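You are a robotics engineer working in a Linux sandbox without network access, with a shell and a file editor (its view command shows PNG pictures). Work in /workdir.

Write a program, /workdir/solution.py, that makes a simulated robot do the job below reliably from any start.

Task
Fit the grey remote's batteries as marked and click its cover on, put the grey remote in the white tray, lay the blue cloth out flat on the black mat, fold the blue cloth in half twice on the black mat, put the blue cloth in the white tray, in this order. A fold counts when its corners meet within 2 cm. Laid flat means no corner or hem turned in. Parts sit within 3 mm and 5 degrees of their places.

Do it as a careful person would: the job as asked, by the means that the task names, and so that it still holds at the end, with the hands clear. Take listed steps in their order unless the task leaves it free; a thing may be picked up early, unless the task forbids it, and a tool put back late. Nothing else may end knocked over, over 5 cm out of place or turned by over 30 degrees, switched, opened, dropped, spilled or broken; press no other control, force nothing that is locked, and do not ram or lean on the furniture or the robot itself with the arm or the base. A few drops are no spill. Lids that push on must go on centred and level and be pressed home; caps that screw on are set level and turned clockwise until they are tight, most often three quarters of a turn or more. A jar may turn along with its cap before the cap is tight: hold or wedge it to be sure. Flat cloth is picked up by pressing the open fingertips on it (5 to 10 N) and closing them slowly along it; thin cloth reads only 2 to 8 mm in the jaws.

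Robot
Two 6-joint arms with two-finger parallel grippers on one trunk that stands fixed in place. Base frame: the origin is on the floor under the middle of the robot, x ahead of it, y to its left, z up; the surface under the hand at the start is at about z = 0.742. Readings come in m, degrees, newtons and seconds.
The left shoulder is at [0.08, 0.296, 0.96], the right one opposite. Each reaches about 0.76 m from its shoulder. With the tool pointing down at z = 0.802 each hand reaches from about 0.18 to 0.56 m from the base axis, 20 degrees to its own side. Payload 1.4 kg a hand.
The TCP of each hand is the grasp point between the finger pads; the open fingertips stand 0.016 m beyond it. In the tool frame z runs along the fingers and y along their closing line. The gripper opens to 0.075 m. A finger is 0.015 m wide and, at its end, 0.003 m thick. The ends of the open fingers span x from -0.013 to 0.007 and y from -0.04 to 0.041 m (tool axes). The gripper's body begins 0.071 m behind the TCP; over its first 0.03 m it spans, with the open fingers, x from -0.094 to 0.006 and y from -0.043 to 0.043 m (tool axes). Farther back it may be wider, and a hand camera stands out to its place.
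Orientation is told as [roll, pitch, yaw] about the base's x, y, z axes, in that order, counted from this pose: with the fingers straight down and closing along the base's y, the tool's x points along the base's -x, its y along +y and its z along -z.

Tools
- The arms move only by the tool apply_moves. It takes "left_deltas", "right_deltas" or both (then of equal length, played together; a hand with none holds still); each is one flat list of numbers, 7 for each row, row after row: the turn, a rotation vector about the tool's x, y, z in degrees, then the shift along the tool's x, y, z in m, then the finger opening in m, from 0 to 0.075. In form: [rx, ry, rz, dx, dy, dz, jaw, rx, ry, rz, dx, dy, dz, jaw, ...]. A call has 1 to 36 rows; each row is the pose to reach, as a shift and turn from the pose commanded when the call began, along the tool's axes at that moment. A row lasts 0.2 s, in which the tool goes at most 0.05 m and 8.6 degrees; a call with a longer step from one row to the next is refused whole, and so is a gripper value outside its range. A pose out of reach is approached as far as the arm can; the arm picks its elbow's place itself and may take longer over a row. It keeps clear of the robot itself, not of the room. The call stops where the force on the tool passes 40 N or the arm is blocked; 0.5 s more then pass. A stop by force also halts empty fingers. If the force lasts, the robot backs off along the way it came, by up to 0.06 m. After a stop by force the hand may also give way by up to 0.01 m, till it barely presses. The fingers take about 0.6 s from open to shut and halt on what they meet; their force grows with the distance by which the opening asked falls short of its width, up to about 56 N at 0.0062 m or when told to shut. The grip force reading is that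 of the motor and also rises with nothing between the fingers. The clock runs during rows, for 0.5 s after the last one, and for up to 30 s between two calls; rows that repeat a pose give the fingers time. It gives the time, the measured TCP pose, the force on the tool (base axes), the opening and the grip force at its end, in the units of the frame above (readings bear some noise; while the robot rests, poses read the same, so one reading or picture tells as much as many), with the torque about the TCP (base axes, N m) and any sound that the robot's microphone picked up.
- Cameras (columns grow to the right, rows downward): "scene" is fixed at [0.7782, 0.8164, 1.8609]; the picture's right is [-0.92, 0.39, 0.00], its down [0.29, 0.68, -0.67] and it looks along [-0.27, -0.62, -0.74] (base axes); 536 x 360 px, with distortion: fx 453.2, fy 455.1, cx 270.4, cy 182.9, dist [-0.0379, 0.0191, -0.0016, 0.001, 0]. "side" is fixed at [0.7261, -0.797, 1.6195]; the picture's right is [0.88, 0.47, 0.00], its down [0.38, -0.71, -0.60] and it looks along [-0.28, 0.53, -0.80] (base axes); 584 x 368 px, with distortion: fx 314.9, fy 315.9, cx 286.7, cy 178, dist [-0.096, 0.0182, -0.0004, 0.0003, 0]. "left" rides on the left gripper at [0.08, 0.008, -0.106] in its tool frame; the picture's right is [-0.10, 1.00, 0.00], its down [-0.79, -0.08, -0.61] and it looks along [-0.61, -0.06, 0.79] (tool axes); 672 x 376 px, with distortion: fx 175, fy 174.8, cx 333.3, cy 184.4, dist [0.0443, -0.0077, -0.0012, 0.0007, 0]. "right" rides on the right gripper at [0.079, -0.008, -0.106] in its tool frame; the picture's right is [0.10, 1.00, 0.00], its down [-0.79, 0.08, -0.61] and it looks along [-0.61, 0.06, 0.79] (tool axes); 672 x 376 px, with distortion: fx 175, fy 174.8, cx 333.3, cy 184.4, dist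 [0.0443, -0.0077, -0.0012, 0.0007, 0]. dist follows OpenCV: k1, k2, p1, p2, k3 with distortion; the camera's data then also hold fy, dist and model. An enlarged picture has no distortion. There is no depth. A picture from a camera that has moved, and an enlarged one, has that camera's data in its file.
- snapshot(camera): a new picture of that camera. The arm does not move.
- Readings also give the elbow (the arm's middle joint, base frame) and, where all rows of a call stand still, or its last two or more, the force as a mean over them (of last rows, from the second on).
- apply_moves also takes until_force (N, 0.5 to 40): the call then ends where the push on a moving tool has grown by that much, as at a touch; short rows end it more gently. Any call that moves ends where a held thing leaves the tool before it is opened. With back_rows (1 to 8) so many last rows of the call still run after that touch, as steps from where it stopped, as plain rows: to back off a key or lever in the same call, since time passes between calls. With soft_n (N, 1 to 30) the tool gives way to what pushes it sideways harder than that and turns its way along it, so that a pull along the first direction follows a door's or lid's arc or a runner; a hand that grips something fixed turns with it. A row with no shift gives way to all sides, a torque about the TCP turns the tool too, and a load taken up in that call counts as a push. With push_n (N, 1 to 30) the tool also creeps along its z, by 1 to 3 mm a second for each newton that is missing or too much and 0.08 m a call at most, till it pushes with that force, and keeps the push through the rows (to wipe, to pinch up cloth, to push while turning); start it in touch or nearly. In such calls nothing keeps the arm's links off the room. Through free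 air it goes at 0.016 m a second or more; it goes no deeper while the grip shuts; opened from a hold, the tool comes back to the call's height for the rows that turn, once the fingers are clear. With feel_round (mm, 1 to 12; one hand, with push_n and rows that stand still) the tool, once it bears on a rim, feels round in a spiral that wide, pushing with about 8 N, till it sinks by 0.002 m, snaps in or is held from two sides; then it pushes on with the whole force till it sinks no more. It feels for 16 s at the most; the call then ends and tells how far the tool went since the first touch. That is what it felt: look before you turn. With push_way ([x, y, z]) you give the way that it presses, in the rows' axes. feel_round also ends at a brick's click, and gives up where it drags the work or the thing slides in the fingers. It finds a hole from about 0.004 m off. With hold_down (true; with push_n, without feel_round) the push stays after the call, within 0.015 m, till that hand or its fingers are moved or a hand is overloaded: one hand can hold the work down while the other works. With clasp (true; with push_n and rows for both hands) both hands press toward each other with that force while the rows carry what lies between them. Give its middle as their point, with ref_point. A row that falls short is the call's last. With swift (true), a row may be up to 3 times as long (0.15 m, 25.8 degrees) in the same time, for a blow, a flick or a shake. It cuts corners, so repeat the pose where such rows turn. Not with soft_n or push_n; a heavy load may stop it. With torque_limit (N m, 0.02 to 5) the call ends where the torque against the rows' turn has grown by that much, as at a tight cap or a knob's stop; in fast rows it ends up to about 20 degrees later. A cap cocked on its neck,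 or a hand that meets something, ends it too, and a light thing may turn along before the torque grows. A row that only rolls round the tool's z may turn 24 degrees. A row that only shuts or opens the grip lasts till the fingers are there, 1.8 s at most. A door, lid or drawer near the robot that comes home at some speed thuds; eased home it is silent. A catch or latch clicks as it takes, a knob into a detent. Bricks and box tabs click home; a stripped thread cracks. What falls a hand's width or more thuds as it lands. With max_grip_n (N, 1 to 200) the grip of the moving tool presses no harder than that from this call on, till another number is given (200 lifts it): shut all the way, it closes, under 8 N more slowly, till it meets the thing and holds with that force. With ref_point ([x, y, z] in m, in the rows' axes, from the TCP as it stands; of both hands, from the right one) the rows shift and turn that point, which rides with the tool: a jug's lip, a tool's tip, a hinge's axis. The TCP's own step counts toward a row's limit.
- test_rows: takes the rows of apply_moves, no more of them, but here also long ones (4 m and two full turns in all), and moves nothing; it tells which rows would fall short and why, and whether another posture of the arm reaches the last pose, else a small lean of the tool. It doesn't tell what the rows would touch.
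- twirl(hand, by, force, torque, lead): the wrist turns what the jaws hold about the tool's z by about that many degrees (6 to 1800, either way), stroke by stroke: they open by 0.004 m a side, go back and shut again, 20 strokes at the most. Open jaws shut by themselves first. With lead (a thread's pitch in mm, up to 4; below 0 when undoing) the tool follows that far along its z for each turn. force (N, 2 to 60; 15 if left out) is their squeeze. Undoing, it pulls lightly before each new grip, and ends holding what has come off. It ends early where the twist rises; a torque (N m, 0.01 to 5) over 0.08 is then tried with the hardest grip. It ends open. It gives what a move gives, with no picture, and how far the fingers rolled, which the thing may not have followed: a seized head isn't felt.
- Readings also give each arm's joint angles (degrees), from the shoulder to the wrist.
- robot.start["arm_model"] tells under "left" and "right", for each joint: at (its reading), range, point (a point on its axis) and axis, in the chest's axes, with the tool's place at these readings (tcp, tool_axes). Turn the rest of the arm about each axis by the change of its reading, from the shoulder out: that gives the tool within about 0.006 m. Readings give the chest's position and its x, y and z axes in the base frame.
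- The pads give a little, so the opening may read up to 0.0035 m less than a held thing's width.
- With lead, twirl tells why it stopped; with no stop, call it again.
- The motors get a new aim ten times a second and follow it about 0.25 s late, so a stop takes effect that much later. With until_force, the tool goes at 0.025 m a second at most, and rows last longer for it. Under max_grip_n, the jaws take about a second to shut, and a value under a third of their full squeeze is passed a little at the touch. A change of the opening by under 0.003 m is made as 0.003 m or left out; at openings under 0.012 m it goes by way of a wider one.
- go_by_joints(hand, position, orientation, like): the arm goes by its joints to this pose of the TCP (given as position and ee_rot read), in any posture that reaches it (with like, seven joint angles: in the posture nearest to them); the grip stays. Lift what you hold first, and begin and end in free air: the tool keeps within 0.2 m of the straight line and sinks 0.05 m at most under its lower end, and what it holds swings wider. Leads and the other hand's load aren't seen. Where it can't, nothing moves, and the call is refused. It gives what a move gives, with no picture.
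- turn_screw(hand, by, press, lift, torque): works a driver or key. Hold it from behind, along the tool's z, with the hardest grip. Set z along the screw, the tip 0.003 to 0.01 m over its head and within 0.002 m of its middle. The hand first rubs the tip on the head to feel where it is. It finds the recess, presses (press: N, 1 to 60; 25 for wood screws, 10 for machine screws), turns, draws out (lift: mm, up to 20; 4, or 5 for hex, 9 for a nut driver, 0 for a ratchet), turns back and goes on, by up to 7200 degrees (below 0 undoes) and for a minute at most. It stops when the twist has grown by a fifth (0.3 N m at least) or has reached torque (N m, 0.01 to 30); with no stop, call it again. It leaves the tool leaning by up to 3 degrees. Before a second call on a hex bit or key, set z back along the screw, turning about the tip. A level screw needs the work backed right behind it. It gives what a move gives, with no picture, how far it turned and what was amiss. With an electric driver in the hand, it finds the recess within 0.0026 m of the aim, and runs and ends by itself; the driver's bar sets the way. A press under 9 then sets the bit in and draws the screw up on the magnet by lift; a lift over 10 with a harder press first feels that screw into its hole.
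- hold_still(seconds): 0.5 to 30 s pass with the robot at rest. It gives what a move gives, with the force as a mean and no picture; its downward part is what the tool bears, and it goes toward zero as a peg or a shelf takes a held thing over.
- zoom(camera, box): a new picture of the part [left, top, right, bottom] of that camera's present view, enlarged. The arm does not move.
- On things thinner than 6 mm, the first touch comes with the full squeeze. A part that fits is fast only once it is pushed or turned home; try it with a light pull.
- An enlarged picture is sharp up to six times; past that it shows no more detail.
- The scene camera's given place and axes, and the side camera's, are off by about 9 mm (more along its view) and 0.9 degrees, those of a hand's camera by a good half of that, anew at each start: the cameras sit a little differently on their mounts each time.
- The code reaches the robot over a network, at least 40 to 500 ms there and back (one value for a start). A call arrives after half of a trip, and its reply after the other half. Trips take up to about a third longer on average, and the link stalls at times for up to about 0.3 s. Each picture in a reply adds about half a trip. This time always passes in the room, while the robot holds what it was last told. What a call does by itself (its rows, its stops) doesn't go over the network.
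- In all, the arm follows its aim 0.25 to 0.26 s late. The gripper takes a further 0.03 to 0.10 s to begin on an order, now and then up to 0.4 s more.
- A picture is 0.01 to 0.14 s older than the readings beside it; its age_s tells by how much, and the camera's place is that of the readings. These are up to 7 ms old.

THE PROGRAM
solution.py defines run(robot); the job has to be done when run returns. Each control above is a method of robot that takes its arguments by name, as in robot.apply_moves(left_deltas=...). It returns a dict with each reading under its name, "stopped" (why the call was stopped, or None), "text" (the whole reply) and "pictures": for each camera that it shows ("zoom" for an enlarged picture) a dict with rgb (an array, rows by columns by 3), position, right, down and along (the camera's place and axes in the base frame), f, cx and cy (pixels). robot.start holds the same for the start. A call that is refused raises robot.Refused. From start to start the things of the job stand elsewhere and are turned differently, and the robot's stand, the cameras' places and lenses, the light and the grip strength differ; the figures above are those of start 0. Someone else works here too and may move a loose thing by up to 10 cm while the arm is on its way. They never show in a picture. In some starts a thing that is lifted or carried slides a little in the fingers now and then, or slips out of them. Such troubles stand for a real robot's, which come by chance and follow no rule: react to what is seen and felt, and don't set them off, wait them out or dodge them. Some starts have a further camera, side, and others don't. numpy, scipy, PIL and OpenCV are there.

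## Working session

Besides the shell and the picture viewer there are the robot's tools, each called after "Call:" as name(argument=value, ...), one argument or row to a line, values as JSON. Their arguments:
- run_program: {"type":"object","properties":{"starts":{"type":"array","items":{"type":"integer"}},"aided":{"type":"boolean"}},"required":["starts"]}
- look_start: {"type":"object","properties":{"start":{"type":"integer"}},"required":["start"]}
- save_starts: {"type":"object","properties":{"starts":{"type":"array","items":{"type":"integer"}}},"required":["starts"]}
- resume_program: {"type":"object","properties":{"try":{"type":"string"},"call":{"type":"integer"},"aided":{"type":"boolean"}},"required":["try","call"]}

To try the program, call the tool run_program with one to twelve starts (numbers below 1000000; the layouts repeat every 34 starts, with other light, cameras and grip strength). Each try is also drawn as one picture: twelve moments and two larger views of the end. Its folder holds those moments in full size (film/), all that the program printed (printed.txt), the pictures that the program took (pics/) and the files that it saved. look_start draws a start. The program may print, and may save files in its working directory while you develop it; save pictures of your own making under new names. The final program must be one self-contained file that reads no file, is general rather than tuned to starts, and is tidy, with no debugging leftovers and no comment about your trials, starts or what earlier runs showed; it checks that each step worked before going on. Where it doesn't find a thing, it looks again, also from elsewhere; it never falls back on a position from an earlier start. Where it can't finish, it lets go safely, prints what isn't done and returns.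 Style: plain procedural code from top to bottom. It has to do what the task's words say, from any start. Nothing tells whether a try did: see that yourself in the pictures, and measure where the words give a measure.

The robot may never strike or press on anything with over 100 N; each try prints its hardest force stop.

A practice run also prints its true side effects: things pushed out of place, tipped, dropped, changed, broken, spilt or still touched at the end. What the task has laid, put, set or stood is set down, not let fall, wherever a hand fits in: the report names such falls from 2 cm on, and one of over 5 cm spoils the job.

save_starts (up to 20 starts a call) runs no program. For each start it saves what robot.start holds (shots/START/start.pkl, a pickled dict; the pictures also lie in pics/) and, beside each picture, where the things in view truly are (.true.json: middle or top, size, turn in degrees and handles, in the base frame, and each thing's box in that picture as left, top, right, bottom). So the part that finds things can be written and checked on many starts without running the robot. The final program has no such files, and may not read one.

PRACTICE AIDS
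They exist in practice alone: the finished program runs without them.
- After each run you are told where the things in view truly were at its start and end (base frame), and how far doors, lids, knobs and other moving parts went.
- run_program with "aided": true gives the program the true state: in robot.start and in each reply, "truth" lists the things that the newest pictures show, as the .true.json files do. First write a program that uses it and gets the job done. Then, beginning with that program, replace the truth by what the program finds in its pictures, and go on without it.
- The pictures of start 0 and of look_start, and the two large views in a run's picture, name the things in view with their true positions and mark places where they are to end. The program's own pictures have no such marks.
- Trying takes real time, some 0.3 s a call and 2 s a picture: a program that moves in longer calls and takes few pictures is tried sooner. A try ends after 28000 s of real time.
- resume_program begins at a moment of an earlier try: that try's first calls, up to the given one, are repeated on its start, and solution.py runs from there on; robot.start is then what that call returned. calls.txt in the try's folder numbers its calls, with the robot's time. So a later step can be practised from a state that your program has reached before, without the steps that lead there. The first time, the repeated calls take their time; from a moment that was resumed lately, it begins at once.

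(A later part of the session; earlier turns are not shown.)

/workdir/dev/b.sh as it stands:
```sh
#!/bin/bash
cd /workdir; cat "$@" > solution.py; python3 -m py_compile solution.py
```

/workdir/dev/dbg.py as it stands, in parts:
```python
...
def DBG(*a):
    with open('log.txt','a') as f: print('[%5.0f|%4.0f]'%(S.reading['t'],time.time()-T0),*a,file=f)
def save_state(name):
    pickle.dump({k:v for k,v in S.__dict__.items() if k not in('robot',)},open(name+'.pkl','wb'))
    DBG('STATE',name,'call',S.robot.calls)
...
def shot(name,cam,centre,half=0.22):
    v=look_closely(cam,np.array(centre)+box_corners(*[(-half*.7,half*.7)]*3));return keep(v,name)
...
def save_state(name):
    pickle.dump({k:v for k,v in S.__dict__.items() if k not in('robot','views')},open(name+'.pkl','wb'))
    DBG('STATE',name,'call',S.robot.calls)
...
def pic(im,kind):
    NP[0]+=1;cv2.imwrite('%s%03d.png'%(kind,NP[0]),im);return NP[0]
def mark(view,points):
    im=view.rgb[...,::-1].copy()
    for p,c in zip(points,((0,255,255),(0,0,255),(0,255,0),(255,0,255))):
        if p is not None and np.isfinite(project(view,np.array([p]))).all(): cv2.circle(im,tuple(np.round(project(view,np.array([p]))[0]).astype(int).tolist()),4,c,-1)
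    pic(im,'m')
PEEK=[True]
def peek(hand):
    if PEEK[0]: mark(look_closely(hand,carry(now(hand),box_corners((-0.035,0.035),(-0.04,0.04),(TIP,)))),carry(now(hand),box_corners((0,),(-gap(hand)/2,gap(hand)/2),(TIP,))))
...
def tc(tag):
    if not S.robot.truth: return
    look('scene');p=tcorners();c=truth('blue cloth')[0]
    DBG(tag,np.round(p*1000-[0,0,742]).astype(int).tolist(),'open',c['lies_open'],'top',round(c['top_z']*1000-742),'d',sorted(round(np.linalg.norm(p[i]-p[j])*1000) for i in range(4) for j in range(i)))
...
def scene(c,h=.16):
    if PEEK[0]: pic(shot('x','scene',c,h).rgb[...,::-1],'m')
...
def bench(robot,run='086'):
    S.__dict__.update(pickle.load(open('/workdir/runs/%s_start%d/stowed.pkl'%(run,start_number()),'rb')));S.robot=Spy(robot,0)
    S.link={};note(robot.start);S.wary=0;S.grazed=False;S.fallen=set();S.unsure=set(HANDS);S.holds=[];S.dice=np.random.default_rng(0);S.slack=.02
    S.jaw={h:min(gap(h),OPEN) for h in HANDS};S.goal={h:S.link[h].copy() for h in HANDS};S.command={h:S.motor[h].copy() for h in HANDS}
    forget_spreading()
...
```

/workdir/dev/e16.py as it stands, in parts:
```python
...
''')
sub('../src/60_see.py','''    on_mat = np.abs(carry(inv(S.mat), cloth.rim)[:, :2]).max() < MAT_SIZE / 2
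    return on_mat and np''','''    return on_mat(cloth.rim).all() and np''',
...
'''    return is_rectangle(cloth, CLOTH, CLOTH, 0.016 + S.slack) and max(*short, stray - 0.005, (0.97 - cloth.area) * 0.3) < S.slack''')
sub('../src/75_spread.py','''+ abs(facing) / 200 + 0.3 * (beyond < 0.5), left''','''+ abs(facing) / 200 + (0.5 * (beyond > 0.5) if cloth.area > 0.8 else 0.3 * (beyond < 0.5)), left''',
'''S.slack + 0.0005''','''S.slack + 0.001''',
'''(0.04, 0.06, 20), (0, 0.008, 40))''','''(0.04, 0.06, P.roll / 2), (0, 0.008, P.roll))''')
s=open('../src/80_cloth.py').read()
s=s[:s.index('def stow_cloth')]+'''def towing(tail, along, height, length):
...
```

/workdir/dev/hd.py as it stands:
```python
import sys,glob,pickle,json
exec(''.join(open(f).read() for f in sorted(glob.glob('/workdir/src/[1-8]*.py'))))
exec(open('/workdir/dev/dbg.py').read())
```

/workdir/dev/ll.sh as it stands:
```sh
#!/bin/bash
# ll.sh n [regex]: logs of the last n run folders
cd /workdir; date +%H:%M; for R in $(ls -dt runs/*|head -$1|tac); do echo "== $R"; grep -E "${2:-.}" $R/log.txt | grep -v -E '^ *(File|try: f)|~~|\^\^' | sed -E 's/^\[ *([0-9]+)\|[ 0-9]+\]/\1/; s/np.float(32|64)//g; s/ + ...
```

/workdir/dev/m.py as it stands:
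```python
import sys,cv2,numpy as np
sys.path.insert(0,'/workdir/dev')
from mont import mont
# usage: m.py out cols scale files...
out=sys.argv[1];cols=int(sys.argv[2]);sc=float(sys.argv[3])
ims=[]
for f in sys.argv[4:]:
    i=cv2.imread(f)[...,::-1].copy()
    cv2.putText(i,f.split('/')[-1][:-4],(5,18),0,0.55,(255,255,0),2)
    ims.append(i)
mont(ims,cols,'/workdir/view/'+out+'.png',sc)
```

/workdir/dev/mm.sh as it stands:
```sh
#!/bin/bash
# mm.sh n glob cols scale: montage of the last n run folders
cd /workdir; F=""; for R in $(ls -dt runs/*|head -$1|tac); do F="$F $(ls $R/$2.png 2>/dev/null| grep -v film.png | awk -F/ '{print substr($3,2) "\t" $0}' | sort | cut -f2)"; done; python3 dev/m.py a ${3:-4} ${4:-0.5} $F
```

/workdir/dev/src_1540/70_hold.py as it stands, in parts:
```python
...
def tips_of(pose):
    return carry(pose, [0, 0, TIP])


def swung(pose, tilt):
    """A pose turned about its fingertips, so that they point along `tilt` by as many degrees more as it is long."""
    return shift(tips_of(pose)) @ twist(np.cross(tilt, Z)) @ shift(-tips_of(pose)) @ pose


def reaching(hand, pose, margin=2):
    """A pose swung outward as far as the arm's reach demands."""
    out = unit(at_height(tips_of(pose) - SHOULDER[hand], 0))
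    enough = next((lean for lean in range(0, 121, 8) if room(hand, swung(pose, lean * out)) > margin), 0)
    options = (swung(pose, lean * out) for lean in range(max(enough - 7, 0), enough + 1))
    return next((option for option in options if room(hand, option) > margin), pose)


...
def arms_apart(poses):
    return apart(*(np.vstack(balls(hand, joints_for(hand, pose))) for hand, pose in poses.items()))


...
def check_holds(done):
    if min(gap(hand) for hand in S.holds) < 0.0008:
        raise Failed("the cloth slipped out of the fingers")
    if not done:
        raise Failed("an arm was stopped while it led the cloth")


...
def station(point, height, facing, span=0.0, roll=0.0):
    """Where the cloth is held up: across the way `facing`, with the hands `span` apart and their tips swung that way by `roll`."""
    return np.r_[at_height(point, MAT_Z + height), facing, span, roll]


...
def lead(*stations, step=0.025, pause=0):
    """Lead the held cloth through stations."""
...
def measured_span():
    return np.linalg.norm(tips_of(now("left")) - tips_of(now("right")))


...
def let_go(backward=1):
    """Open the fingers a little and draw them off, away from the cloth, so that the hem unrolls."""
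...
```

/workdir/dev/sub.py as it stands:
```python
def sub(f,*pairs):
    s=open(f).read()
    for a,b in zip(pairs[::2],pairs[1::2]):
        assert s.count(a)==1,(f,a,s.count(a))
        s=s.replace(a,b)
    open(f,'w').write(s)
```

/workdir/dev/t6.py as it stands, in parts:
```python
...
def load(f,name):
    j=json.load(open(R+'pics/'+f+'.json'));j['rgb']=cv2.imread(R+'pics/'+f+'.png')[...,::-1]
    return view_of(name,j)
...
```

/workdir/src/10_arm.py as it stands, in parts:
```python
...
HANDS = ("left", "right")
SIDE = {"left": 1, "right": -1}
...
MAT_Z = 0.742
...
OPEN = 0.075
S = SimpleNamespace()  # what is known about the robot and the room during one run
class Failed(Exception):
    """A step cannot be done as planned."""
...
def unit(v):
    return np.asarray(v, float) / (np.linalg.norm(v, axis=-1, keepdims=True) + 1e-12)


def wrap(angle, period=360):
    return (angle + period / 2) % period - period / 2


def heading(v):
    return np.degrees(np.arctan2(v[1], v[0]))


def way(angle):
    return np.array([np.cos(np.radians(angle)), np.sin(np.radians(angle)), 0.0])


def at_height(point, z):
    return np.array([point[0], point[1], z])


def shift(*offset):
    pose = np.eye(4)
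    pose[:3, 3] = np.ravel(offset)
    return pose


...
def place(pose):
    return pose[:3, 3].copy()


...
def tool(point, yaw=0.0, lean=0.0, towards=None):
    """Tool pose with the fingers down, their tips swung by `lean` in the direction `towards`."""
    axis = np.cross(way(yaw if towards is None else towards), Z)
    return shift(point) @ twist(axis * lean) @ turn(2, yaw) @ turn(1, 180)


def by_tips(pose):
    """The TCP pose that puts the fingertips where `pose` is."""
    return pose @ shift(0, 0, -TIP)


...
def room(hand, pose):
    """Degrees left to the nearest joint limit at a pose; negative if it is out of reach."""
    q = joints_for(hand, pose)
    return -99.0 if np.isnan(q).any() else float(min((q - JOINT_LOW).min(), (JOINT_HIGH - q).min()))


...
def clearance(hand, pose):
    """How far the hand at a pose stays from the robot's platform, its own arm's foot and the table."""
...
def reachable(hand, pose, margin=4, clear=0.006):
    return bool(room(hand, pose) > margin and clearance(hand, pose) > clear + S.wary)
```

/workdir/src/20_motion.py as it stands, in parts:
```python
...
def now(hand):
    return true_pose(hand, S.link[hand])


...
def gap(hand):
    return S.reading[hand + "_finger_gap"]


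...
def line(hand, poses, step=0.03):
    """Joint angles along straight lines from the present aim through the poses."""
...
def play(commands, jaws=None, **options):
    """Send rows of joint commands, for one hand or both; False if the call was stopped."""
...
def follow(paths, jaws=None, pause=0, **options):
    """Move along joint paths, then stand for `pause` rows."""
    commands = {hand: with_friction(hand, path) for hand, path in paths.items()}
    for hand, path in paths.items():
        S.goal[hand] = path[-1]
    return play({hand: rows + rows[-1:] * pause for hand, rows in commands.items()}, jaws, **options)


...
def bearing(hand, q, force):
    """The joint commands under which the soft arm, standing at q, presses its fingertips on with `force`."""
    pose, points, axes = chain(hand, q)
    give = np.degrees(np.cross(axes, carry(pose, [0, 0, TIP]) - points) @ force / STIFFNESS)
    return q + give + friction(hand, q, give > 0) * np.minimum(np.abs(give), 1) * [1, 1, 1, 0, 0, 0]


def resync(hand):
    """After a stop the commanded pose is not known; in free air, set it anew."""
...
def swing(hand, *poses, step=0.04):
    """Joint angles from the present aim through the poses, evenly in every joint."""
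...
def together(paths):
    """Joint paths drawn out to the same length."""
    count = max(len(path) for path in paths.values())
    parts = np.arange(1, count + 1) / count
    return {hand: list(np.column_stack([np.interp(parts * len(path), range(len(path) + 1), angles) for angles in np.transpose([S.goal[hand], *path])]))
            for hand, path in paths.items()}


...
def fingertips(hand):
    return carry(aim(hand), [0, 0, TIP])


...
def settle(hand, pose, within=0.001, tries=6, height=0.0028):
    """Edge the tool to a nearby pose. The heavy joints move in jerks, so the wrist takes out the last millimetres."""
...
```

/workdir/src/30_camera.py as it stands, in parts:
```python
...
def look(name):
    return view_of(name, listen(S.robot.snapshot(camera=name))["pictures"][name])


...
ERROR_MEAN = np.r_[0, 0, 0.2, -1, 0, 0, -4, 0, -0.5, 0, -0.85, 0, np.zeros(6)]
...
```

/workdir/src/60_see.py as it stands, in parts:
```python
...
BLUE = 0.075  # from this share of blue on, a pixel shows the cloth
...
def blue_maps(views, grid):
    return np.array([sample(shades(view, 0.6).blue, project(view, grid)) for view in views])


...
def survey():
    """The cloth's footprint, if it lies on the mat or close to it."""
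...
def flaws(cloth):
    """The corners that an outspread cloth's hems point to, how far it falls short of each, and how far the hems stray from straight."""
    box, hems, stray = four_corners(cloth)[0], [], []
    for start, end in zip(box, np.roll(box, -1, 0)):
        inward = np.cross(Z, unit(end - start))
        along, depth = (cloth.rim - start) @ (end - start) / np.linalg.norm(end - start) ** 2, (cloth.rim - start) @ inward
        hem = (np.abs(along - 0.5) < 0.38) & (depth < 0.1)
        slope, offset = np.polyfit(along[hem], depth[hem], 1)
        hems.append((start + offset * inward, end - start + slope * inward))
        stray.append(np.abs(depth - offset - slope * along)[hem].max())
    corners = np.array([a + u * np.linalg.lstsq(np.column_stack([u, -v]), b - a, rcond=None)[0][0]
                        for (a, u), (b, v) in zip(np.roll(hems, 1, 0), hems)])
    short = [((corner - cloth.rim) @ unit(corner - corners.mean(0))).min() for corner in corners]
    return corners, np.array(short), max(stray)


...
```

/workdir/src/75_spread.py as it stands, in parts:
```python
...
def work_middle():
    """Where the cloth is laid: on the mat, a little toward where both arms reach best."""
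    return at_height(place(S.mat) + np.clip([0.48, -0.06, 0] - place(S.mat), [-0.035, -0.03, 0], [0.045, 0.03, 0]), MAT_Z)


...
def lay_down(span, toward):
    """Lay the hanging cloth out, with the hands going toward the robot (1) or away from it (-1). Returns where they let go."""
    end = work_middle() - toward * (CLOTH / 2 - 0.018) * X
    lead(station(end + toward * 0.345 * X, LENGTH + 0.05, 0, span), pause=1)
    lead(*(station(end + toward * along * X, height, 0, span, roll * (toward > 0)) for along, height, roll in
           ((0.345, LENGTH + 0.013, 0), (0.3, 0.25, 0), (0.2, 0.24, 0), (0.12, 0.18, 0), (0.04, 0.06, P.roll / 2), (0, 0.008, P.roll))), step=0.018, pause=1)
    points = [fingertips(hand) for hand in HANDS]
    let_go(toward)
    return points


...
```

```bash
cd /workdir; cat > dev/t19.py <<'E'
exec(open('/workdir/dev/hd.py').read())
S.errors={h:ERROR_MEAN.copy() for h in HANDS};S.wary=0
def opts(h,p,f,leans):
    across=SIDE[h]*way(f+90);o=[]
    for yaw in (f+90,f-90):
        for lean in leans:
            ps=[swung(by_tips(tool(q,yaw)),-lean*across) for q in p]
            if all(reachable(h,x,3) for x in ps): o.append((lean,round(wrap(yaw)),ps))
    return o
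for span in (.286,.131):
  for m in ([.431,-.06],[.48,-.06],[.5,-.01],[.45,-.16]):
    row=[]
    for f in range(-90,91,15):
        mid=np.r_[m,MAT_Z];O={}
        for h in HANDS:
            a=mid+SIDE[h]*way(f+90)*span/2
            O[h]=opts(h,[a,a+.17*Z],f,range(-40,61,10))
        best=None
        for a,b in sorted(product(O['left'],O['right']),key=lambda ab:max(abs(ab[0][0]),abs(ab[1][0]))+.1*(abs(ab[0][0])+abs(ab[1][0]))):
            d=min(arms_apart({'left':x,'right':y}) for x,y in zip(a[2],b[2]))
            if d>.04: best=(a[0],a[1],b[0],b[1]);break
        row.append('%d:%s'%(f,best and '%d/%d,%d/%d'%best))
    print(span,m,' '.join(row))
E
OMP_NUM_THREADS=1 python3 dev/t19.py
```

```text
0.286 [0.431, -0.06] -90:None -75:None -60:None -45:None -30:None -15:0/75,0/75 0:0/90,0/90 15:0/-75,0/105 30:0/-60,0/120 45:0/-45,-10/135 60:10/-30,-30/-30 75:None 90:None
0.286 [0.48, -0.06] -90:None -75:None -60:None -45:None -30:None -15:None 0:0/90,0/90 15:None 30:0/-60,-20/120 45:0/-45,-20/135 60:10/-30,-40/-30 75:10/-15,-40/-15 90:None
0.286 [0.5, -0.01] -90:None -75:None -60:None -45:None -30:None -15:None 0:0/90,0/-90 15:None 30:None 45:None 60:None 75:None 90:None
0.286 [0.45, -0.16] -90:None -75:None -60:None -45:None -30:None -15:None 0:20/-90,0/90 15:10/-75,0/105 30:10/-60,0/120 45:10/-45,-20/-45 60:10/-30,-20/-30 75:None 90:None
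0.131 [0.431, -0.06] -90:None -75:None -60:None -45:None -30:None -15:20/75,30/75 0:30/-90,20/-90 15:30/-75,20/-75 30:None 45:None 60:None 75:None 90:None
0.131 [0.48, -0.06] -90:None -75:None -60:None -45:None -30:None -15:None 0:30/-90,20/-90 15:30/-75,20/-75 30:None 45:None 60:None 75:None 90:None
0.131 [0.5, -0.01] -90:None -75:None -60:None -45:None -30:None -15:None 0:20/90,30/90 15:None 30:None 45:None 60:None 75:None 90:None
0.131 [0.45, -0.16] -90:None -75:None -60:None -45:None -30:None -15:None 0:40/-90,20/90 15:30/-75,20/-75 30:None 45:None 60:None 75:None 90:None
```

```bash
cd /workdir; cat > dev/t20.py <<'E'
exec(open('/workdir/dev/hd.py').read())
S.errors={h:ERROR_MEAN.copy() for h in HANDS};S.wary=0
def rp(hand,mid,facing,span,roll,yaw,lean):
    across=SIDE[hand]*way(facing+90)
    return reaching(hand,swung(by_tips(tool(mid+across*span/2,facing+yaw)),roll*way(facing)-lean*across),4)
for F in (90,80):
 for m in ([.44,-.06],[.46,-.06],[.48,-.06],[.5,-.01],[.45,-.16],[.5,-.16]):
  for rolls in ((0,0),(0,25),(25,25),(40,40)):
    row=[]
    for f,al,up,k in ((45,.06,.16,0),(F,.13,.16,0),(F,.09,.12,.3),(F,0,.08,.6),(F,-.06,.008,1)):
        mid=np.r_[m,MAT_Z+up]+al*way(F)
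        p={h:rp(h,mid,f,.286,r*(k if h=='left' else 1),-90,0) for h,r in zip(HANDS,rolls)}
        row.append('%3.0f(%3.0f,%3.0f|%2.0f,%2.0f)'%(1000*arms_apart(p),*[1000*clearance(h,p[h]) for h in HANDS],*[np.degrees(np.arccos(-p[h][2,2])) for h in HANDS]))
    print(F,m,rolls,' '.join(row))
E
OMP_NUM_THREADS=1 python3 dev/t20.py
```

```text
90 [0.44, -0.06] (0, 0)  67(112,176| 0,12)  29(147,171| 0,41)  26(129,137| 0,34)  33( 94,104| 0,23)   8( 36, 36| 0,16)
90 [0.44, -0.06] (0, 25)  83(112,176| 0,25)  66(147,161| 0,48)  61(129,126| 0,43)  60( 94, 91| 0,35)  49( 36, 22| 0,30)
90 [0.44, -0.06] (25, 25)  83(112,176| 0,25)  66(147,161| 0,48)  54(127,126| 8,43)  33( 87, 91|13,35)  16( 11, 22|13,30)
90 [0.44, -0.06] (40, 40)  95(112,164| 0,40)  93(147,152| 0,57)  75(127,116|12,53)  54( 75, 80|16,47)  32( -5, 10|19,45)
90 [0.46, -0.06] (0, 0)  64(116,181| 0,16)  33(149,169| 0,45)  26(138,134| 0,38)  27(103,102| 0,27)   6( 42, 34| 0,20)
90 [0.46, -0.06] (0, 25)  83(116,177| 0,25)  70(149,158| 0,53)  62(138,123| 0,47)  57(103, 89| 0,38)  49( 42, 20| 0,33)
90 [0.46, -0.06] (25, 25)  83(116,177| 0,25)  70(149,158| 0,53)  55(137,123| 8,47)  40( 94, 89|11,38)  29( 24, 20|13,33)
90 [0.46, -0.06] (40, 40)  95(116,164| 0,40)  99(149,148| 0,62)  77(135,113|12,56)  58( 82, 78|16,50)  38( 11,  8|20,48)
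90 [0.48, -0.06] (0, 0)  62(115,181| 0,20)  40(147,166| 0,49)  29(147,132| 0,42)  24(113,100| 0,31)   7( 42, 32| 1,25)
90 [0.48, -0.06] (0, 25)  83(115,177| 0,25)  76(147,155| 0,57)  66(147,120| 0,51)  55(113, 87| 0,41)  54( 42, 18| 1,37)
90 [0.48, -0.06] (25, 25)  83(115,177| 0,25)  76(147,155| 0,57)  58(146,120| 8,51)  46(103, 87|11,41)  36( 39, 18|13,37)
90 [0.48, -0.06] (40, 40)  95(115,164| 0,40) 107(147,145| 0,66)  82(144,110|12,61)  61( 89, 76|15,53)  45( 27,  6|21,50)
90 [0.5, -0.01] (0, 0)  63(123,176| 0,27)  56(133,147| 0,60)  45(152,123| 0,52)  26(113, 94| 0,40)  19( 41, 27| 0,33)
90 [0.5, -0.01] (0, 25)  84(123,174| 0,30)  98(133,133| 0,69)  82(152,112| 0,61)  63(113, 81| 0,50)  55( 41, 14| 0,43)
90 [0.5, -0.01] (25, 25)  84(123,174| 0,30)  98(133,133| 0,69)  74(148,112| 8,61)  51(107, 81|14,50)  31( 35, 14|16,43)
90 [0.5, -0.01] (40, 40)  95(123,164| 0,40) 135(133,101| 0,82) 105(146, 90|12,72)  67(104, 70|19,61)  42( 31,  1|24,57)
90 [0.45, -0.16] (0, 0)  65( 91,165| 0,10)  24(156,178| 0,33)  27(135,142| 0,27)  19( 90,107| 7,19)  28( 23, 37|16,13)
90 [0.45, -0.16] (0, 25)  83( 91,176| 0,25)  58(156,166| 0,42)  57(135,129| 0,37)  56( 90, 93| 7,32)  66( 23, 22|16,30)
90 [0.45, -0.16] (25, 25)  83( 91,176| 0,25)  58(156,166| 0,42)  54(132,129| 6,37)  47( 75, 93|10,32)  50( -0, 22|18,30)
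90 [0.45, -0.16] (40, 40)  95( 91,164| 0,40)  86(156,156| 0,52)  71(126,119| 8,49)  56( 66, 81|13,46)  52( -9, 10|22,45)
90 [0.5, -0.16] (0, 0)  61( 84,182| 4,20)  30(138,172| 1,42)  25(144,137| 1,37)  35(105,103|14,29)  47( 32, 34|22,24)
90 [0.5, -0.16] (0, 25)  92( 84,166| 4,25)  66(138,160| 1,51)  60(144,124| 1,47)  74(105, 89|14,40)  81( 32, 19|22,37)
90 [0.5, -0.16] (25, 25)  92( 84,166| 4,25)  66(138,160| 1,51)  63(147,124| 5,47)  59( 88, 89|16,40)  65( 34, 19|24,37)
90 [0.5, -0.16] (40, 40) 101( 84,164| 4,40) 100(138,149| 1,62)  82(140,113| 8,58)  69( 79, 77|18,53)  65( 31,  7|28,52)
80 [0.44, -0.06] (0, 0)  66(115,178| 0,14)  34(126,170| 0,41)  30(137,136| 0,33)  41( 95,104| 0,20)  42( 30, 37| 0,11)
80 [0.44, -0.06] (0, 25)  83(115,176| 0,25)  70(126,161| 0,47)  66(137,126| 0,41)  71( 95, 93| 0,31)  78( 30, 24| 0,26)
80 [0.44, -0.06] (25, 25)  83(115,176| 0,25)  70(126,161| 0,47)  60(135,126| 8,41)  53( 88, 93|15,31)  25(  3, 24|18,26)
80 [0.44, -0.06] (40, 40)  95(115,164| 0,40)  93(126,153| 0,55)  78(132,118|12,49)  65( 74, 84|20,42)  30(-20, 13|26,40)
80 [0.46, -0.06] (0, 0)  63(115,182| 0,18)  37(127,167| 0,45)  30(146,133| 0,37)  34(105,102| 0,24)  42( 42, 35| 0,16)
80 [0.46, -0.06] (0, 25)  83(115,177| 0,25)  73(127,158| 0,52)  66(146,123| 0,45)  66(105, 91| 0,34)  71( 42, 22| 0,29)
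80 [0.46, -0.06] (25, 25)  83(115,177| 0,25)  73(127,158| 0,52)  59(144,123| 8,45)  57( 96, 91|14,34)  36( 15, 22|18,29)
80 [0.46, -0.06] (40, 40)  95(115,164| 0,40)  97(127,150| 0,59)  78(141,115|12,53)  68( 81, 81|20,45)  39( -3, 11|26,42)
80 [0.48, -0.06] (0, 0)  62(114,180| 0,22)  42(126,164| 0,49)  31(148,130| 0,41)  29(113,100| 0,28)  38( 42, 33| 0,20)
80 [0.48, -0.06] (0, 25)  83(114,177| 0,25)  78(126,154| 0,56)  68(148,120| 0,49)  62(113, 88| 0,38)  64( 42, 20| 0,33)
80 [0.48, -0.06] (25, 25)  83(114,177| 0,25)  78(126,154| 0,56)  60(143,120| 8,49)  54(106, 88|14,38)  45( 30, 20|17,33)
80 [0.48, -0.06] (40, 40)  95(114,164| 0,40) 103(126,146| 0,64)  80(140,111|12,57)  79( 88, 78|19,48)  47( 14,  9|27,45)
80 [0.5, -0.01] (0, 0)  62(122,175| 0,29)  61(118,153| 0,60)  45(139,122| 0,51)  27(112, 95| 0,36)  30( 41, 29| 0,27)
80 [0.5, -0.01] (0, 25)  84(122,172| 0,32)  99(118,143| 0,68)  82(139,112| 0,59)  64(112, 83| 0,45)  61( 41, 16| 0,38)
80 [0.5, -0.01] (25, 25)  84(122,172| 0,32)  99(118,143| 0,68)  73(138,112| 8,59)  50(105, 83|15,45)  36( 31, 16|21,38)
80 [0.5, -0.01] (40, 40)  95(122,164| 0,40) 130(118,119| 0,78)  96(135,102|12,68)  73(101, 73|22,55)  45( 25,  6|31,50)
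80 [0.45, -0.16] (0, 0)  63( 84,168| 0,12)  27(134,176| 0,34)  30(142,141| 0,27)  40( 94,107| 4,16)  46( 21, 37|12,10)
80 [0.45, -0.16] (0, 25)  83( 84,176| 0,25)  63(134,165| 0,42)  63(142,129| 0,36)  73( 94, 93| 4,30)  81( 21, 23|12,27)
80 [0.45, -0.16] (25, 25)  83( 84,176| 0,25)  63(134,165| 0,42)  59(135,129| 7,36)  66( 73, 93|10,30)  59(-12, 23|18,27)
80 [0.45, -0.16] (40, 40)  95( 84,164| 0,40)  88(134,156| 0,51)  82(132,119|10,47)  70( 61, 83|16,43)  56(-20, 11|24,42)
80 [0.5, -0.16] (0, 0)  62( 90,180| 6,22)  37(113,169| 2,44)  28(118,135| 1,37)  43(110,102|11,27)  55( 36, 34|17,21)
80 [0.5, -0.16] (0, 25)  92( 90,175| 6,28)  73(113,158| 2,52)  64(118,123| 1,46)  76(110, 89|11,38)  86( 36, 20|17,34)
80 [0.5, -0.16] (25, 25)  92( 90,175| 6,28)  73(113,158| 2,52)  66(128,123| 6,46)  77( 89, 89|15,38)  71( 30, 20|23,34)
80 [0.5, -0.16] (40, 40) 104( 90,164| 6,40) 102(113,148| 2,61)  95(134,112|10,56)  84( 74, 77|19,51)  69( 18,  7|30,48)
```

```bash
cd /workdir; cp -r src dev/src_1700; python3 - <<'E'
import re
old=open('dev/src_1540/80_cloth.py').read()
open('src/80_cloth.py','w').write(old)
import sys;sys.path.insert(0,'dev')
from sub import sub
sub('src/75_spread.py','(0.04, 0.06, P.roll / 2), (0, 0.008, P.roll)','(0.04, 0.06, 0), (0, 0.008, 0)')
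sub('src/60_see.py','hem = (np.abs(along - 0.5) < 0.38) & (depth < 0.1)','hem = (np.abs(along - 0.5) < 0.38) & (depth < 0.06)')
E
cat > dev/x.py <<'E'
P=SimpleNamespace(o=(.04,.045),inset=.013,n=18,roll=0)
_hold_poses=hold_poses
def hold_poses(row,hands):
    if not getattr(S,'stance',None): return _hold_poses(row,hands)
    middle, facing, span, roll = row[:3], *row[3:]
    poses={}
    for hand in hands:
        across=SIDE[hand]*way(facing+90);yaw,lean=S.stance[hand]
        turned=np.clip(facing/45,0,1)
        rolled=roll*(1-turned)+25*turned*(hand=='right')
        poses[hand]=reaching(hand,swung(by_tips(tool(middle+across*span/2,facing+yaw)),rolled*way(facing)-lean*across),4)
    return poses
def edge_near(view,guess,inward):
    steps=np.arange(-.03,.03,.001)
    blue=blue_maps([view],at_height(guess,MAT_Z+.003)+steps[:,None,None]*inward+np.linspace(-.02,.02,9)[:,None]*np.cross(Z,inward))[0]
    lanes=(blue[0]<BLUE)&(blue>.11).any(0)
    if lanes.sum()<3: raise Failed("the cloth has moved")
    return guess+np.median(steps[(blue>.11).argmax(0)][lanes])*inward
def ridge_pose(point,yaw,lean,inward):
    return swung(by_tips(tool(at_height(point,MAT_Z)+.007*np.sin(np.radians(lean))*(Z+inward),yaw)),lean*inward)
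def press_both(force):
    rows={}
    for hand in HANDS:
        S.goal[hand]=S.link[hand].copy()
        start,end=S.command[hand],bearing(hand,S.link[hand],-force*Z)
        rows[hand]=[start+(end-start)*part for part in (.25,.5,.75,1,1)]
    return play(rows)
def both(poses,step,pause=1,jaw=None,up=0):
    if not follow(together({h:line(h,[shift(0,0,up)@p],step) for h,p in poses.items()}),None if jaw is None else {h:jaw for h in HANDS},pause): raise Failed('stopped')
def nip_both(poses,opening):
    both(poses,.012,1,opening,.012)
    for h in HANDS: settle(h,shift(0,0,.012)@poses[h],.002,2,.004)
    both(poses,.005,1,None,-.003)
    press_both(8);DBG('  down',[np.round((tips_of(now(h))-tips_of(poses[h]))*1000,1).tolist() for h in HANDS])
    jaws=[*np.repeat(np.arange(opening-.004,.011,-.004),2),.004,.004,0]
    play({h:[S.command[h]]*len(jaws) for h in HANDS},{h:jaws for h in HANDS},max_grip_n=200)
    play({h:[S.command[h]] for h in HANDS},{h:0 for h in HANDS},max_grip_n=45);DBG('  shut',[np.round((tips_of(now(h))-tips_of(poses[h]))*1000,1).tolist() for h in HANDS],[gap(h) for h in HANDS])
    press_both(0)
    both(poses,.006,0,None,.012)
    for h in HANDS: resync(h);peek(h)
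def views(c,h=.16):
    scene(c,h)
    if 'side' in S.lens: pic(shot('x','side',c,h).rgb[...,::-1],'m')
def halve(cloth,times):
    c=flaws(cloth)[0];DBG('corners',np.round(c[:,:2]*1000).tolist())
    hems={'left':(c[0],c[3]),'right':(c[1],c[2])}
    ends={h:(a+b)/2 for h,(a,b) in hems.items()}
    facing=heading(ends['left']-ends['right'])-90;inward={h:-SIDE[h]*way(facing+90) for h in HANDS}
    options=[]
    for stance in product(*[product((-90,90)[:1+times],range(0,45,5))]*2):
        options.append((max(s[1] for s in stance)+.1*sum(s[1] for s in stance),dict(zip(HANDS,stance))))
    for _,stance in sorted(options,key=lambda o:o[0]):
        poses={h:ridge_pose(ends[h]+P.inset*inward[h],facing+stance[h][0],stance[h][1],inward[h]) for h in HANDS}
        if all(reachable(h,shift(0,0,up)@poses[h],3) for h in HANDS for up in (0,.075)) and arms_apart(poses)>.045: break
    else: raise Failed('no stance')
    DBG('stance',stance,round(facing),arms_apart(poses));opening=P.o[times]
    follow(together({h:swing(h,shift(.13*Z-.04*inward[h])@poses[h] if reachable(h,shift(.13*Z-.04*inward[h])@poses[h],1) else shift(.075*Z)@poses[h],shift(.075*Z)@poses[h]) for h in HANDS}),{h:OPEN for h in HANDS},2)
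    for h in HANDS:
        view=look(h);a,b=hems[h];u=unit(b-a)
        near,far=edge_near(view,a+.04*inward[h],u),edge_near(view,b+.04*inward[h],-u)
        mid=(near+far)/2-.04*inward[h];side=edge_near(view,mid,inward[h]);mark(view,[near,far,side,ends[h]]);DBG('  end',h,np.round((side-ends[h])*1000),'length',round(np.linalg.norm(far-near)*1000))
        ends[h]=side;poses[h]=ridge_pose(side+P.inset*inward[h],facing+stance[h][0],stance[h][1],inward[h])
    nip_both(poses,opening);S.holds=list(HANDS);S.stance=stance;tc('nipped');views(cloth.middle)
    tips=[fingertips(h) for h in HANDS];m=np.mean(tips,0);span=np.linalg.norm(tips[0]-tips[1]);facing=heading(tips[0]-tips[1])-90
    S.station=station(m,.012,facing,span)
    lead(station(m,.17,facing,span),step=.018,pause=1);tc('hung');DBG('  span',span,measured_span());views(at_height(m,.82))
    facing=(90,0)[times];end=work_middle()-(.06,.07)[times]*way(facing)
    if not times: end[0]=np.clip(end[0],.46,.48)
    lead(station(end+.18*way(facing),.17,facing,span),pause=2);tc('turned');views(at_height(end+.18*way(facing),.82))
    lead(*(station(end+along*way(facing),height,facing,span,P.roll*k) for along,height,k in ((.18,.148,0),(.15,.118,0),(.105,.11,0),(.055,.08,.3),(.015,.03,.7),(0,.01,1))),step=.014,pause=1);tc('placed');views(end+.07*way(facing))
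    let_go();tc('off');S.stance=None;views(end+.07*way(facing))
@guard
def run(robot):
    bench(robot,'107');PEEK[0]=True
    cloth=survey();tc('now')
    for times in (0,1):
        halve(cloth,times)
        cloth=survey();tc('now');scene(cloth.middle,.12);save_state('f%d'%times)
E
dev/b.sh src/[1-9]*.py dev/dbg.py dev/x.py
```

```text
(no output)
```

Call:
resume_program(
  try="107_start71",
  call=230,
  aided=true,
)

```text
start 71: the program ran to its end; ended at 366 s after 8 calls; force stops 0; side effects: none; picture: runs/108_start71/film.png
truly, at the start (base frame, m): grey remote middle [0.436, 0.326, 0.751], turned -77.0 degrees; red battery middle [0.387, 0.179, 0.747], turned -101.0 degrees; red battery middle [0.33, 0.211, 0.747], turned 83.0 degrees; battery cover middle [0.448, 0.161, 0.747], turned 85.0 degrees; white tray top [0.464, -0.469, 0.744], turned -98.0 degrees; blue cloth middle [0.659, 0.265, 0.759], its own corners [[0.579, 0.303, 0.741], [0.588, 0.209, 0.741], [0.729, 0.256, 0.741], [0.651, 0.355, 0.741]], 25% lying open; black mat top [0.486, -0.08, 0.742], turned -90.0 degrees; battery rest middle [0.319, 0.3, 0.745], turned -90.0 degrees
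truly, at the end (base frame, m): grey remote middle [0.436, 0.326, 0.751], turned -77.0 degrees; red battery middle [0.387, 0.179, 0.747], turned -101.0 degrees; red battery middle [0.33, 0.211, 0.747], turned 83.0 degrees; battery cover middle [0.448, 0.161, 0.747], turned 85.0 degrees; white tray top [0.464, -0.469, 0.744], turned -98.0 degrees; blue cloth middle [0.48, -0.051, 0.744], its own corners [[0.624, 0.09, 0.743], [0.345, 0.111, 0.743], [0.313, -0.197, 0.752], [0.624, -0.206, 0.749]], 95% lying open; black mat top [0.486, -0.08, 0.742], turned -90.0 degrees; battery rest middle [0.319, 0.3, 0.745], turned -90.0 degrees; white tray middle [0.464, -0.469, 0.752], turned -98.0 degrees
```

```bash
cd /workdir; W=220 dev/ll.sh 1; dev/mm.sh 1 'm0*' 4 0.5
```

```text
17:01
== runs/108_start71
364 SURVEY 1 area 0.99 [(0,94,3),(1,163,1),(2,74,5),(3,95,2),(4,94,4)]
364 now [[625,94,1],[346,114,1],[315,-194,10],[626,-202,7]] open 0.95 top 16 d [280,296,310,311,422,423]
364 corners [[345,116],[311,-199],[630,-209],[634,96]]
364 Traceback (most recent call last):
 halve(cloth,times)
 else: raise Failed('no stance')
<run_path>.Failed: no stanceTraceback (most recent call last):
  File "/workdir/dev/m.py", line 11, in <module>
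    mont(ims,cols,'/workdir/view/'+out+'.png',sc)
    ~~~~^^^^^^^^^^^^^^^^^^^^^^^^^^^^^^^^^^^^^^^^^
  File "/workdir/dev/mont.py", line 3, in mont
    h=max(i.shape[0] for i in ims);w=max(i.shape[1] for i in ims)
ValueError: max() iterable argument is empty
```

```bash
cd /workdir; cat > dev/t21.py <<'E'
exec(open('/workdir/dev/hd.py').read())
def ridge_pose(point,yaw,lean,inward):
    return swung(by_tips(tool(at_height(point,MAT_Z)+.007*np.sin(np.radians(lean))*(Z+inward),yaw)),lean*inward)
for st in (71,60,62,65):
  S.__dict__.update(pickle.load(open('/workdir/runs/107_start%d/stowed.pkl'%st,'rb')));S.wary=0
  print(st,np.round(S.errors['left'][:12],1),np.round(S.errors['right'][:12],1),place(S.mat))
  for m in ([.44,-.05],[.48,-.05],[.5,-.01],[.5,-.15]):
   for f in (-4,):
    for h in HANDS:
        inward=-SIDE[h]*way(f+90);p=np.r_[m,0]-.142*inward
        for yaw in (-90,90):
            print(m,h,yaw,[(round(room(h,ridge_pose(p,f+yaw,l,inward))),round(room(h,shift(0,0,.075)@ridge_pose(p,f+yaw,l,inward)))) for l in range(-10,55,10)])
E
OMP_NUM_THREADS=1 python3 dev/t21.py | head -36
```

```text
71 [-0.  -0.1  0.5 -1.  -0.9 -1.  -1.   3.  -6.3  0.2 -1.3  0.2] [-0.   0.4 -0.5  1.  -1.8 -0.7  3.9  0.8 -4.6 -0.3 -0.9 -0.3] [ 0.4877 -0.0764  0.742 ]
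[0.44, -0.05] left -90 [(27, 15), (36, 23), (44, 31), (50, 37), (50, 43), (48, 48), (39, 39)]
[0.44, -0.05] left 90 [(4, 4), (8, 8), (11, 12), (15, 15), (17, 18), (20, 20), (22, 22)]
[0.44, -0.05] right -90 [(9, 9), (13, 13), (18, 18), (22, 22), (26, 26), (30, 30), (35, 35)]
[0.44, -0.05] right 90 [(43, 31), (50, 36), (51, 41), (48, 45), (44, 44), (40, 40), (35, 35)]
[0.48, -0.05] left -90 [(15, 3), (27, 14), (36, 23), (42, 29), (48, 35), (46, 40), (39, 39)]
[0.48, -0.05] left 90 [(6, 6), (10, 10), (13, 13), (16, 16), (19, 19), (21, 21), (23, 23)]
[0.48, -0.05] right -90 [(10, 10), (14, 14), (18, 18), (22, 22), (26, 26), (29, 29), (33, 33)]
[0.48, -0.05] right 90 [(37, 25), (44, 31), (49, 36), (46, 40), (43, 43), (39, 39), (35, 35)]
[0.5, -0.01] left -90 [(19, 6), (28, 15), (34, 21), (39, 26), (42, 30), (39, 33), (36, 35)]
[0.5, -0.01] left 90 [(11, 12), (15, 15), (19, 19), (22, 22), (25, 25), (28, 28), (31, 31)]
[0.5, -0.01] right -90 [(5, 6), (10, 10), (13, 13), (16, 16), (19, 19), (22, 22), (24, 24)]
[0.5, -0.01] right 90 [(28, 16), (37, 24), (44, 32), (51, 38), (48, 43), (46, 46), (40, 40)]
[0.5, -0.15] left -90 [(-99, -99), (-99, -99), (-99, -99), (6, -99), (24, 15), (35, 29), (42, 39)]
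[0.5, -0.15] left 90 [(-99, -99), (0, -99), (3, 3), (5, 5), (6, 6), (6, 7), (5, 6)]
[0.5, -0.15] right -90 [(24, 24), (28, 28), (32, 32), (36, 33), (41, 31), (38, 28), (31, 22)]
[0.5, -0.15] right 90 [(42, 30), (40, 32), (36, 33), (31, 31), (27, 27), (21, 21), (15, 15)]
60 [ 0.1 -0.1  0.6  1.2  1.1  2.1 10.7  4.2 -5.7 -0.1 -0.6 -0.5] [-0.   0.2  0.1  0.9 -0.9  2.1  5.5  0.6 -4.9 -0.2 -1.  -0. ] [ 0.3874 -0.1263  0.742 ]
[0.44, -0.05] left -90 [(31, 19), (40, 28), (48, 35), (50, 41), (48, 47), (45, 45), (38, 38)]
[0.44, -0.05] left 90 [(6, 6), (10, 10), (14, 14), (17, 17), (20, 20), (23, 23), (25, 25)]
[0.44, -0.05] right -90 [(11, 11), (16, 16), (20, 21), (25, 25), (29, 29), (33, 33), (37, 37)]
[0.44, -0.05] right 90 [(43, 31), (50, 36), (49, 41), (45, 45), (41, 41), (37, 37), (33, 33)]
[0.48, -0.05] left -90 [(22, 10), (32, 20), (40, 28), (47, 34), (46, 40), (43, 43), (38, 38)]
[0.48, -0.05] left 90 [(8, 8), (12, 12), (16, 16), (19, 19), (21, 21), (24, 24), (26, 26)]
[0.48, -0.05] right -90 [(13, 13), (17, 17), (21, 21), (25, 25), (28, 28), (32, 32), (36, 36)]
[0.48, -0.05] right 90 [(37, 25), (44, 31), (47, 36), (43, 40), (40, 40), (37, 36), (33, 33)]
[0.5, -0.01] left -90 [(25, 13), (33, 20), (39, 26), (42, 31), (39, 35), (36, 36), (33, 33)]
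[0.5, -0.01] left 90 [(14, 14), (18, 18), (21, 21), (25, 25), (28, 28), (31, 31), (34, 34)]
[0.5, -0.01] right -90 [(8, 8), (12, 12), (16, 16), (19, 19), (22, 22), (25, 25), (27, 27)]
[0.5, -0.01] right 90 [(28, 16), (37, 25), (44, 32), (48, 38), (46, 43), (43, 43), (39, 39)]
[0.5, -0.15] left -90 [(-99, -99), (-99, -99), (-99, -99), (16, 1), (30, 22), (40, 35), (41, 41)]
[0.5, -0.15] left 90 [(-99, -99), (3, 2), (5, 5), (7, 7), (9, 9), (9, 9), (8, 8)]
[0.5, -0.15] right -90 [(27, 27), (31, 31), (35, 33), (39, 33), (42, 31), (38, 28), (31, 22)]
[0.5, -0.15] right 90 [(41, 30), (37, 32), (33, 33), (29, 29), (24, 24), (19, 19), (12, 12)]
62 [ -0.1  -0.1  -0.2   4.5  -0.5   2.1  32.8 -11.5  -8.6  -0.   -0.9   0.6] [  0.1   0.2  -0.2  -2.1   0.4   1.6  15.  -17.4  -2.7   0.   -0.7   0.9] [ 0.5079 -0.1398  0.742 ]
[0.44, -0.05] left -90 [(40, 28), (48, 35), (53, 41), (50, 47), (47, 47), (44, 44), (39, 39)]
```

```bash
cd /workdir; sed -i 's/for stance in product(\*\[product((-90,90)\[:1+times\],range(0,45,5))\]\*2):/for stance in product(product((-90,90)[:1+times],range(0,45,5)),repeat=2):/' dev/x.py; dev/b.sh src/[1-9]*.py dev/dbg.py dev/x.py
```

```text
(no output)
```

Call:
resume_program(
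  try="107_start71",
  call=230,
  aided=true,
)

```text
start 71: the program ran to its end; ended at 400 s after 34 calls; force stops 0; side effects: hb cloth is still touched; picture: runs/109_start71/film.png
truly, at the start (base frame, m): grey remote middle [0.436, 0.326, 0.751], turned -77.0 degrees; red battery middle [0.387, 0.179, 0.747], turned -101.0 degrees; red battery middle [0.33, 0.211, 0.747], turned 83.0 degrees; battery cover middle [0.448, 0.161, 0.747], turned 85.0 degrees; white tray top [0.464, -0.469, 0.744], turned -98.0 degrees; blue cloth middle [0.659, 0.265, 0.759], its own corners [[0.579, 0.303, 0.741], [0.588, 0.209, 0.741], [0.729, 0.256, 0.741], [0.651, 0.355, 0.741]], 25% lying open; black mat top [0.486, -0.08, 0.742], turned -90.0 degrees; battery rest middle [0.319, 0.3, 0.745], turned -90.0 degrees
truly, at the end (base frame, m): grey remote middle [0.436, 0.326, 0.751], turned -77.0 degrees; red battery middle [0.387, 0.179, 0.747], turned -101.0 degrees; red battery middle [0.33, 0.211, 0.747], turned 83.0 degrees; battery cover middle [0.448, 0.161, 0.747], turned 85.0 degrees; white tray top [0.464, -0.469, 0.744], turned -98.0 degrees; blue cloth middle [0.483, -0.051, 0.748], its own corners [[0.334, 0.04, 0.743], [0.324, 0.0, 0.744], [0.638, 0.017, 0.743], [0.642, 0.017, 0.751]], 50% lying open; black mat top [0.486, -0.08, 0.742], turned -90.0 degrees; white tray middle [0.464, -0.469, 0.752], turned -98.0 degrees; battery rest middle [0.319, 0.3, 0.745], turned -90.0 degrees
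```

```bash
cd /workdir; W=220 dev/ll.sh 1; dev/mm.sh 1 'm0*' 5 0.5
```

```text
17:04
== runs/109_start71
364 SURVEY 1 area 0.99 [(0,93,3),(1,162,0),(2,73,5),(3,92,2),(4,95,4)]
364 now [[625,94,1],[346,114,1],[315,-194,10],[626,-202,7]] open 0.95 top 16 d [280,296,310,311,422,423]
364 corners [[345,116],[311,-199],[630,-210],[634,93]]
364 stance {'left': (-90,0),'right': (-90,0)} -4 0.07135821411907875
370 end left [ 1. -0. 0.] length 294
370 end right [ 2. -2. 0.] length 316
376 down [[-0.4,-0.6,-2.6],[-0.9,-1.1,-2.4]]
376 >> 15 left tool
380 shut [[1.7,-0.9,-0.6],[1.9,0.1,-0.5]] [0.0022,0.0022]
385 nipped [[628,96,2],[366,117,1],[330,-195,7],[609,-210,7]] open 0.89 top 31 d [263,279,307,314,408,417]
388 hung [[514,99,20],[515,103,57],[469,-200,34],[487,-205,37]] open 0.11 top 192 d [19,37,303,306,307,310]
388 span 0.28523072074398387 0.28039583624767284
394 turned [[332,68,13],[329,71,46],[634,66,36],[640,82,38]] open 0.12 top 185 d [17,33,303,305,309,311]
394 >> 34 MEET
399 Traceback (most recent call last):
 halve(cloth,times)
 lead(*(station(end+along*way(facing),height,facing,span,P.roll*k) for along,height,k in ((.18,.148,0),(.15,.118,0),(.105,.11,0),(.055,.08,.3),(.015,.03,.7),(0,.01,1))),step=.014,pause=1);tc('placed');views(end+.07*way(f
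 check_holds(follow(paths,pause=pause))
 raise Failed("an arm was stopped while it led the cloth")
<run_path>.Failed: an arm was stopped while it led the cloth
```

View /workdir/view/a.png

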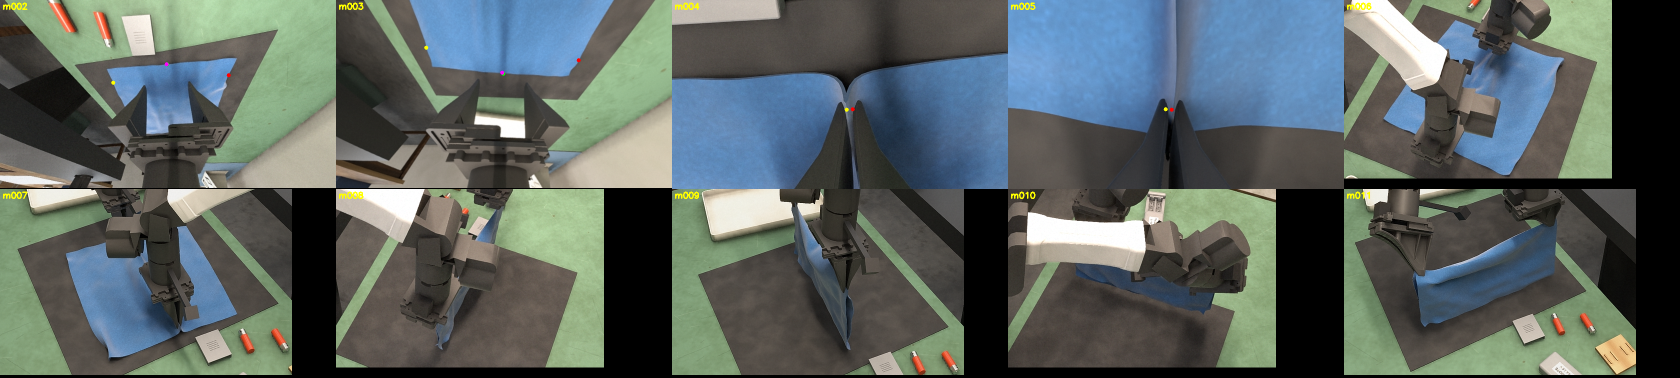

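```bash
cd /workdir; python3 - <<'E'
import sys;sys.path.insert(0,'dev')
from sub import sub
sub('dev/x.py',"25*turned*(hand=='right')","38*turned*(hand=='right')","(0,.01,1))),step=.014,pause=1);tc('placed')","(0,.012,1))),step=.014,pause=1);DBG('apart',arms_apart({h:now(h) for h in HANDS}));tc('placed')",
"def views(","_check=check_holds\ndef check_holds(done):\n    if not done: DBG('apart',arms_apart({h:now(h) for h in HANDS}),[np.round(fingertips(h)*1000) for h in HANDS])\n    _check(done)\ndef views(")
E
dev/b.sh src/[1-9]*.py dev/dbg.py dev/x.py
```

```text
(no output)
```

Call:
resume_program(
  try="107_start71",
  call=230,
  aided=true,
)

```text
start 71: the program ran to its end; ended at 406 s after 43 calls; force stops 0; side effects: none; picture: runs/110_start71/film.png
truly, at the start (base frame, m): grey remote middle [0.436, 0.326, 0.751], turned -77.0 degrees; red battery middle [0.387, 0.179, 0.747], turned -101.0 degrees; red battery middle [0.33, 0.211, 0.747], turned 83.0 degrees; battery cover middle [0.448, 0.161, 0.747], turned 85.0 degrees; white tray top [0.464, -0.469, 0.744], turned -98.0 degrees; blue cloth middle [0.659, 0.265, 0.759], its own corners [[0.579, 0.303, 0.741], [0.588, 0.209, 0.741], [0.729, 0.256, 0.741], [0.651, 0.355, 0.741]], 25% lying open; black mat top [0.486, -0.08, 0.742], turned -90.0 degrees; battery rest middle [0.319, 0.3, 0.745], turned -90.0 degrees
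truly, at the end (base frame, m): grey remote middle [0.436, 0.326, 0.751], turned -77.0 degrees; red battery middle [0.387, 0.179, 0.747], turned -101.0 degrees; red battery middle [0.33, 0.211, 0.747], turned 83.0 degrees; battery cover middle [0.448, 0.161, 0.747], turned 85.0 degrees; white tray top [0.464, -0.469, 0.744], turned -98.0 degrees; blue cloth middle [0.479, -0.058, 0.745], its own corners [[0.322, 0.019, 0.743], [0.324, -0.006, 0.746], [0.638, 0.013, 0.743], [0.633, 0.015, 0.752]], 51% lying open; black mat top [0.486, -0.08, 0.742], turned -90.0 degrees; white tray middle [0.464, -0.469, 0.752], turned -98.0 degrees
```

```bash
cd /workdir; W=220 dev/ll.sh 1 | tail -n +10; dev/mm.sh 1 'm0[1-9]*' 5 0.5
```

```text
376 >> 15 left tool
380 shut [[0.8,-1.7,-1],[0.4,-0.3,-0.8]] [0.0022,0.0022]
385 nipped [[618,106,1],[353,115,1],[334,-200,8],[611,-205,7]] open 0.9 top 33 d [265,277,311,316,411,417]
388 hung [[492,109,42],[493,106,52],[466,-201,35],[487,-198,36]] open 0.11 top 191 d [10,21,305,307,309,311]
388 span 0.28624120268172504 0.2823201969122089
394 turned [[320,60,39],[322,66,48],[630,58,28],[628,74,31]] open 0.16 top 184 d [11,16,307,308,309,310]
400 apart 0.07326418624841682
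400 placed [[322,21,1],[325,-3,6],[640,17,1],[634,19,10]] open 0.5 top 28 d [11,25,310,312,316,318]
404 off [[323,22,1],[325,-3,4],[639,17,1],[634,19,10]] open 0.51 top 24 d [10,25,310,311,315,316]
404 >> 43 MEET
406 Traceback (most recent call last):
 cloth=survey();tc('now');scene(cloth.middle,.12);save_state('f%d'%times)
 stand_back()
 raise Failed("an arm was stopped on its way")
<run_path>.Failed: an arm was stopped on its way
```

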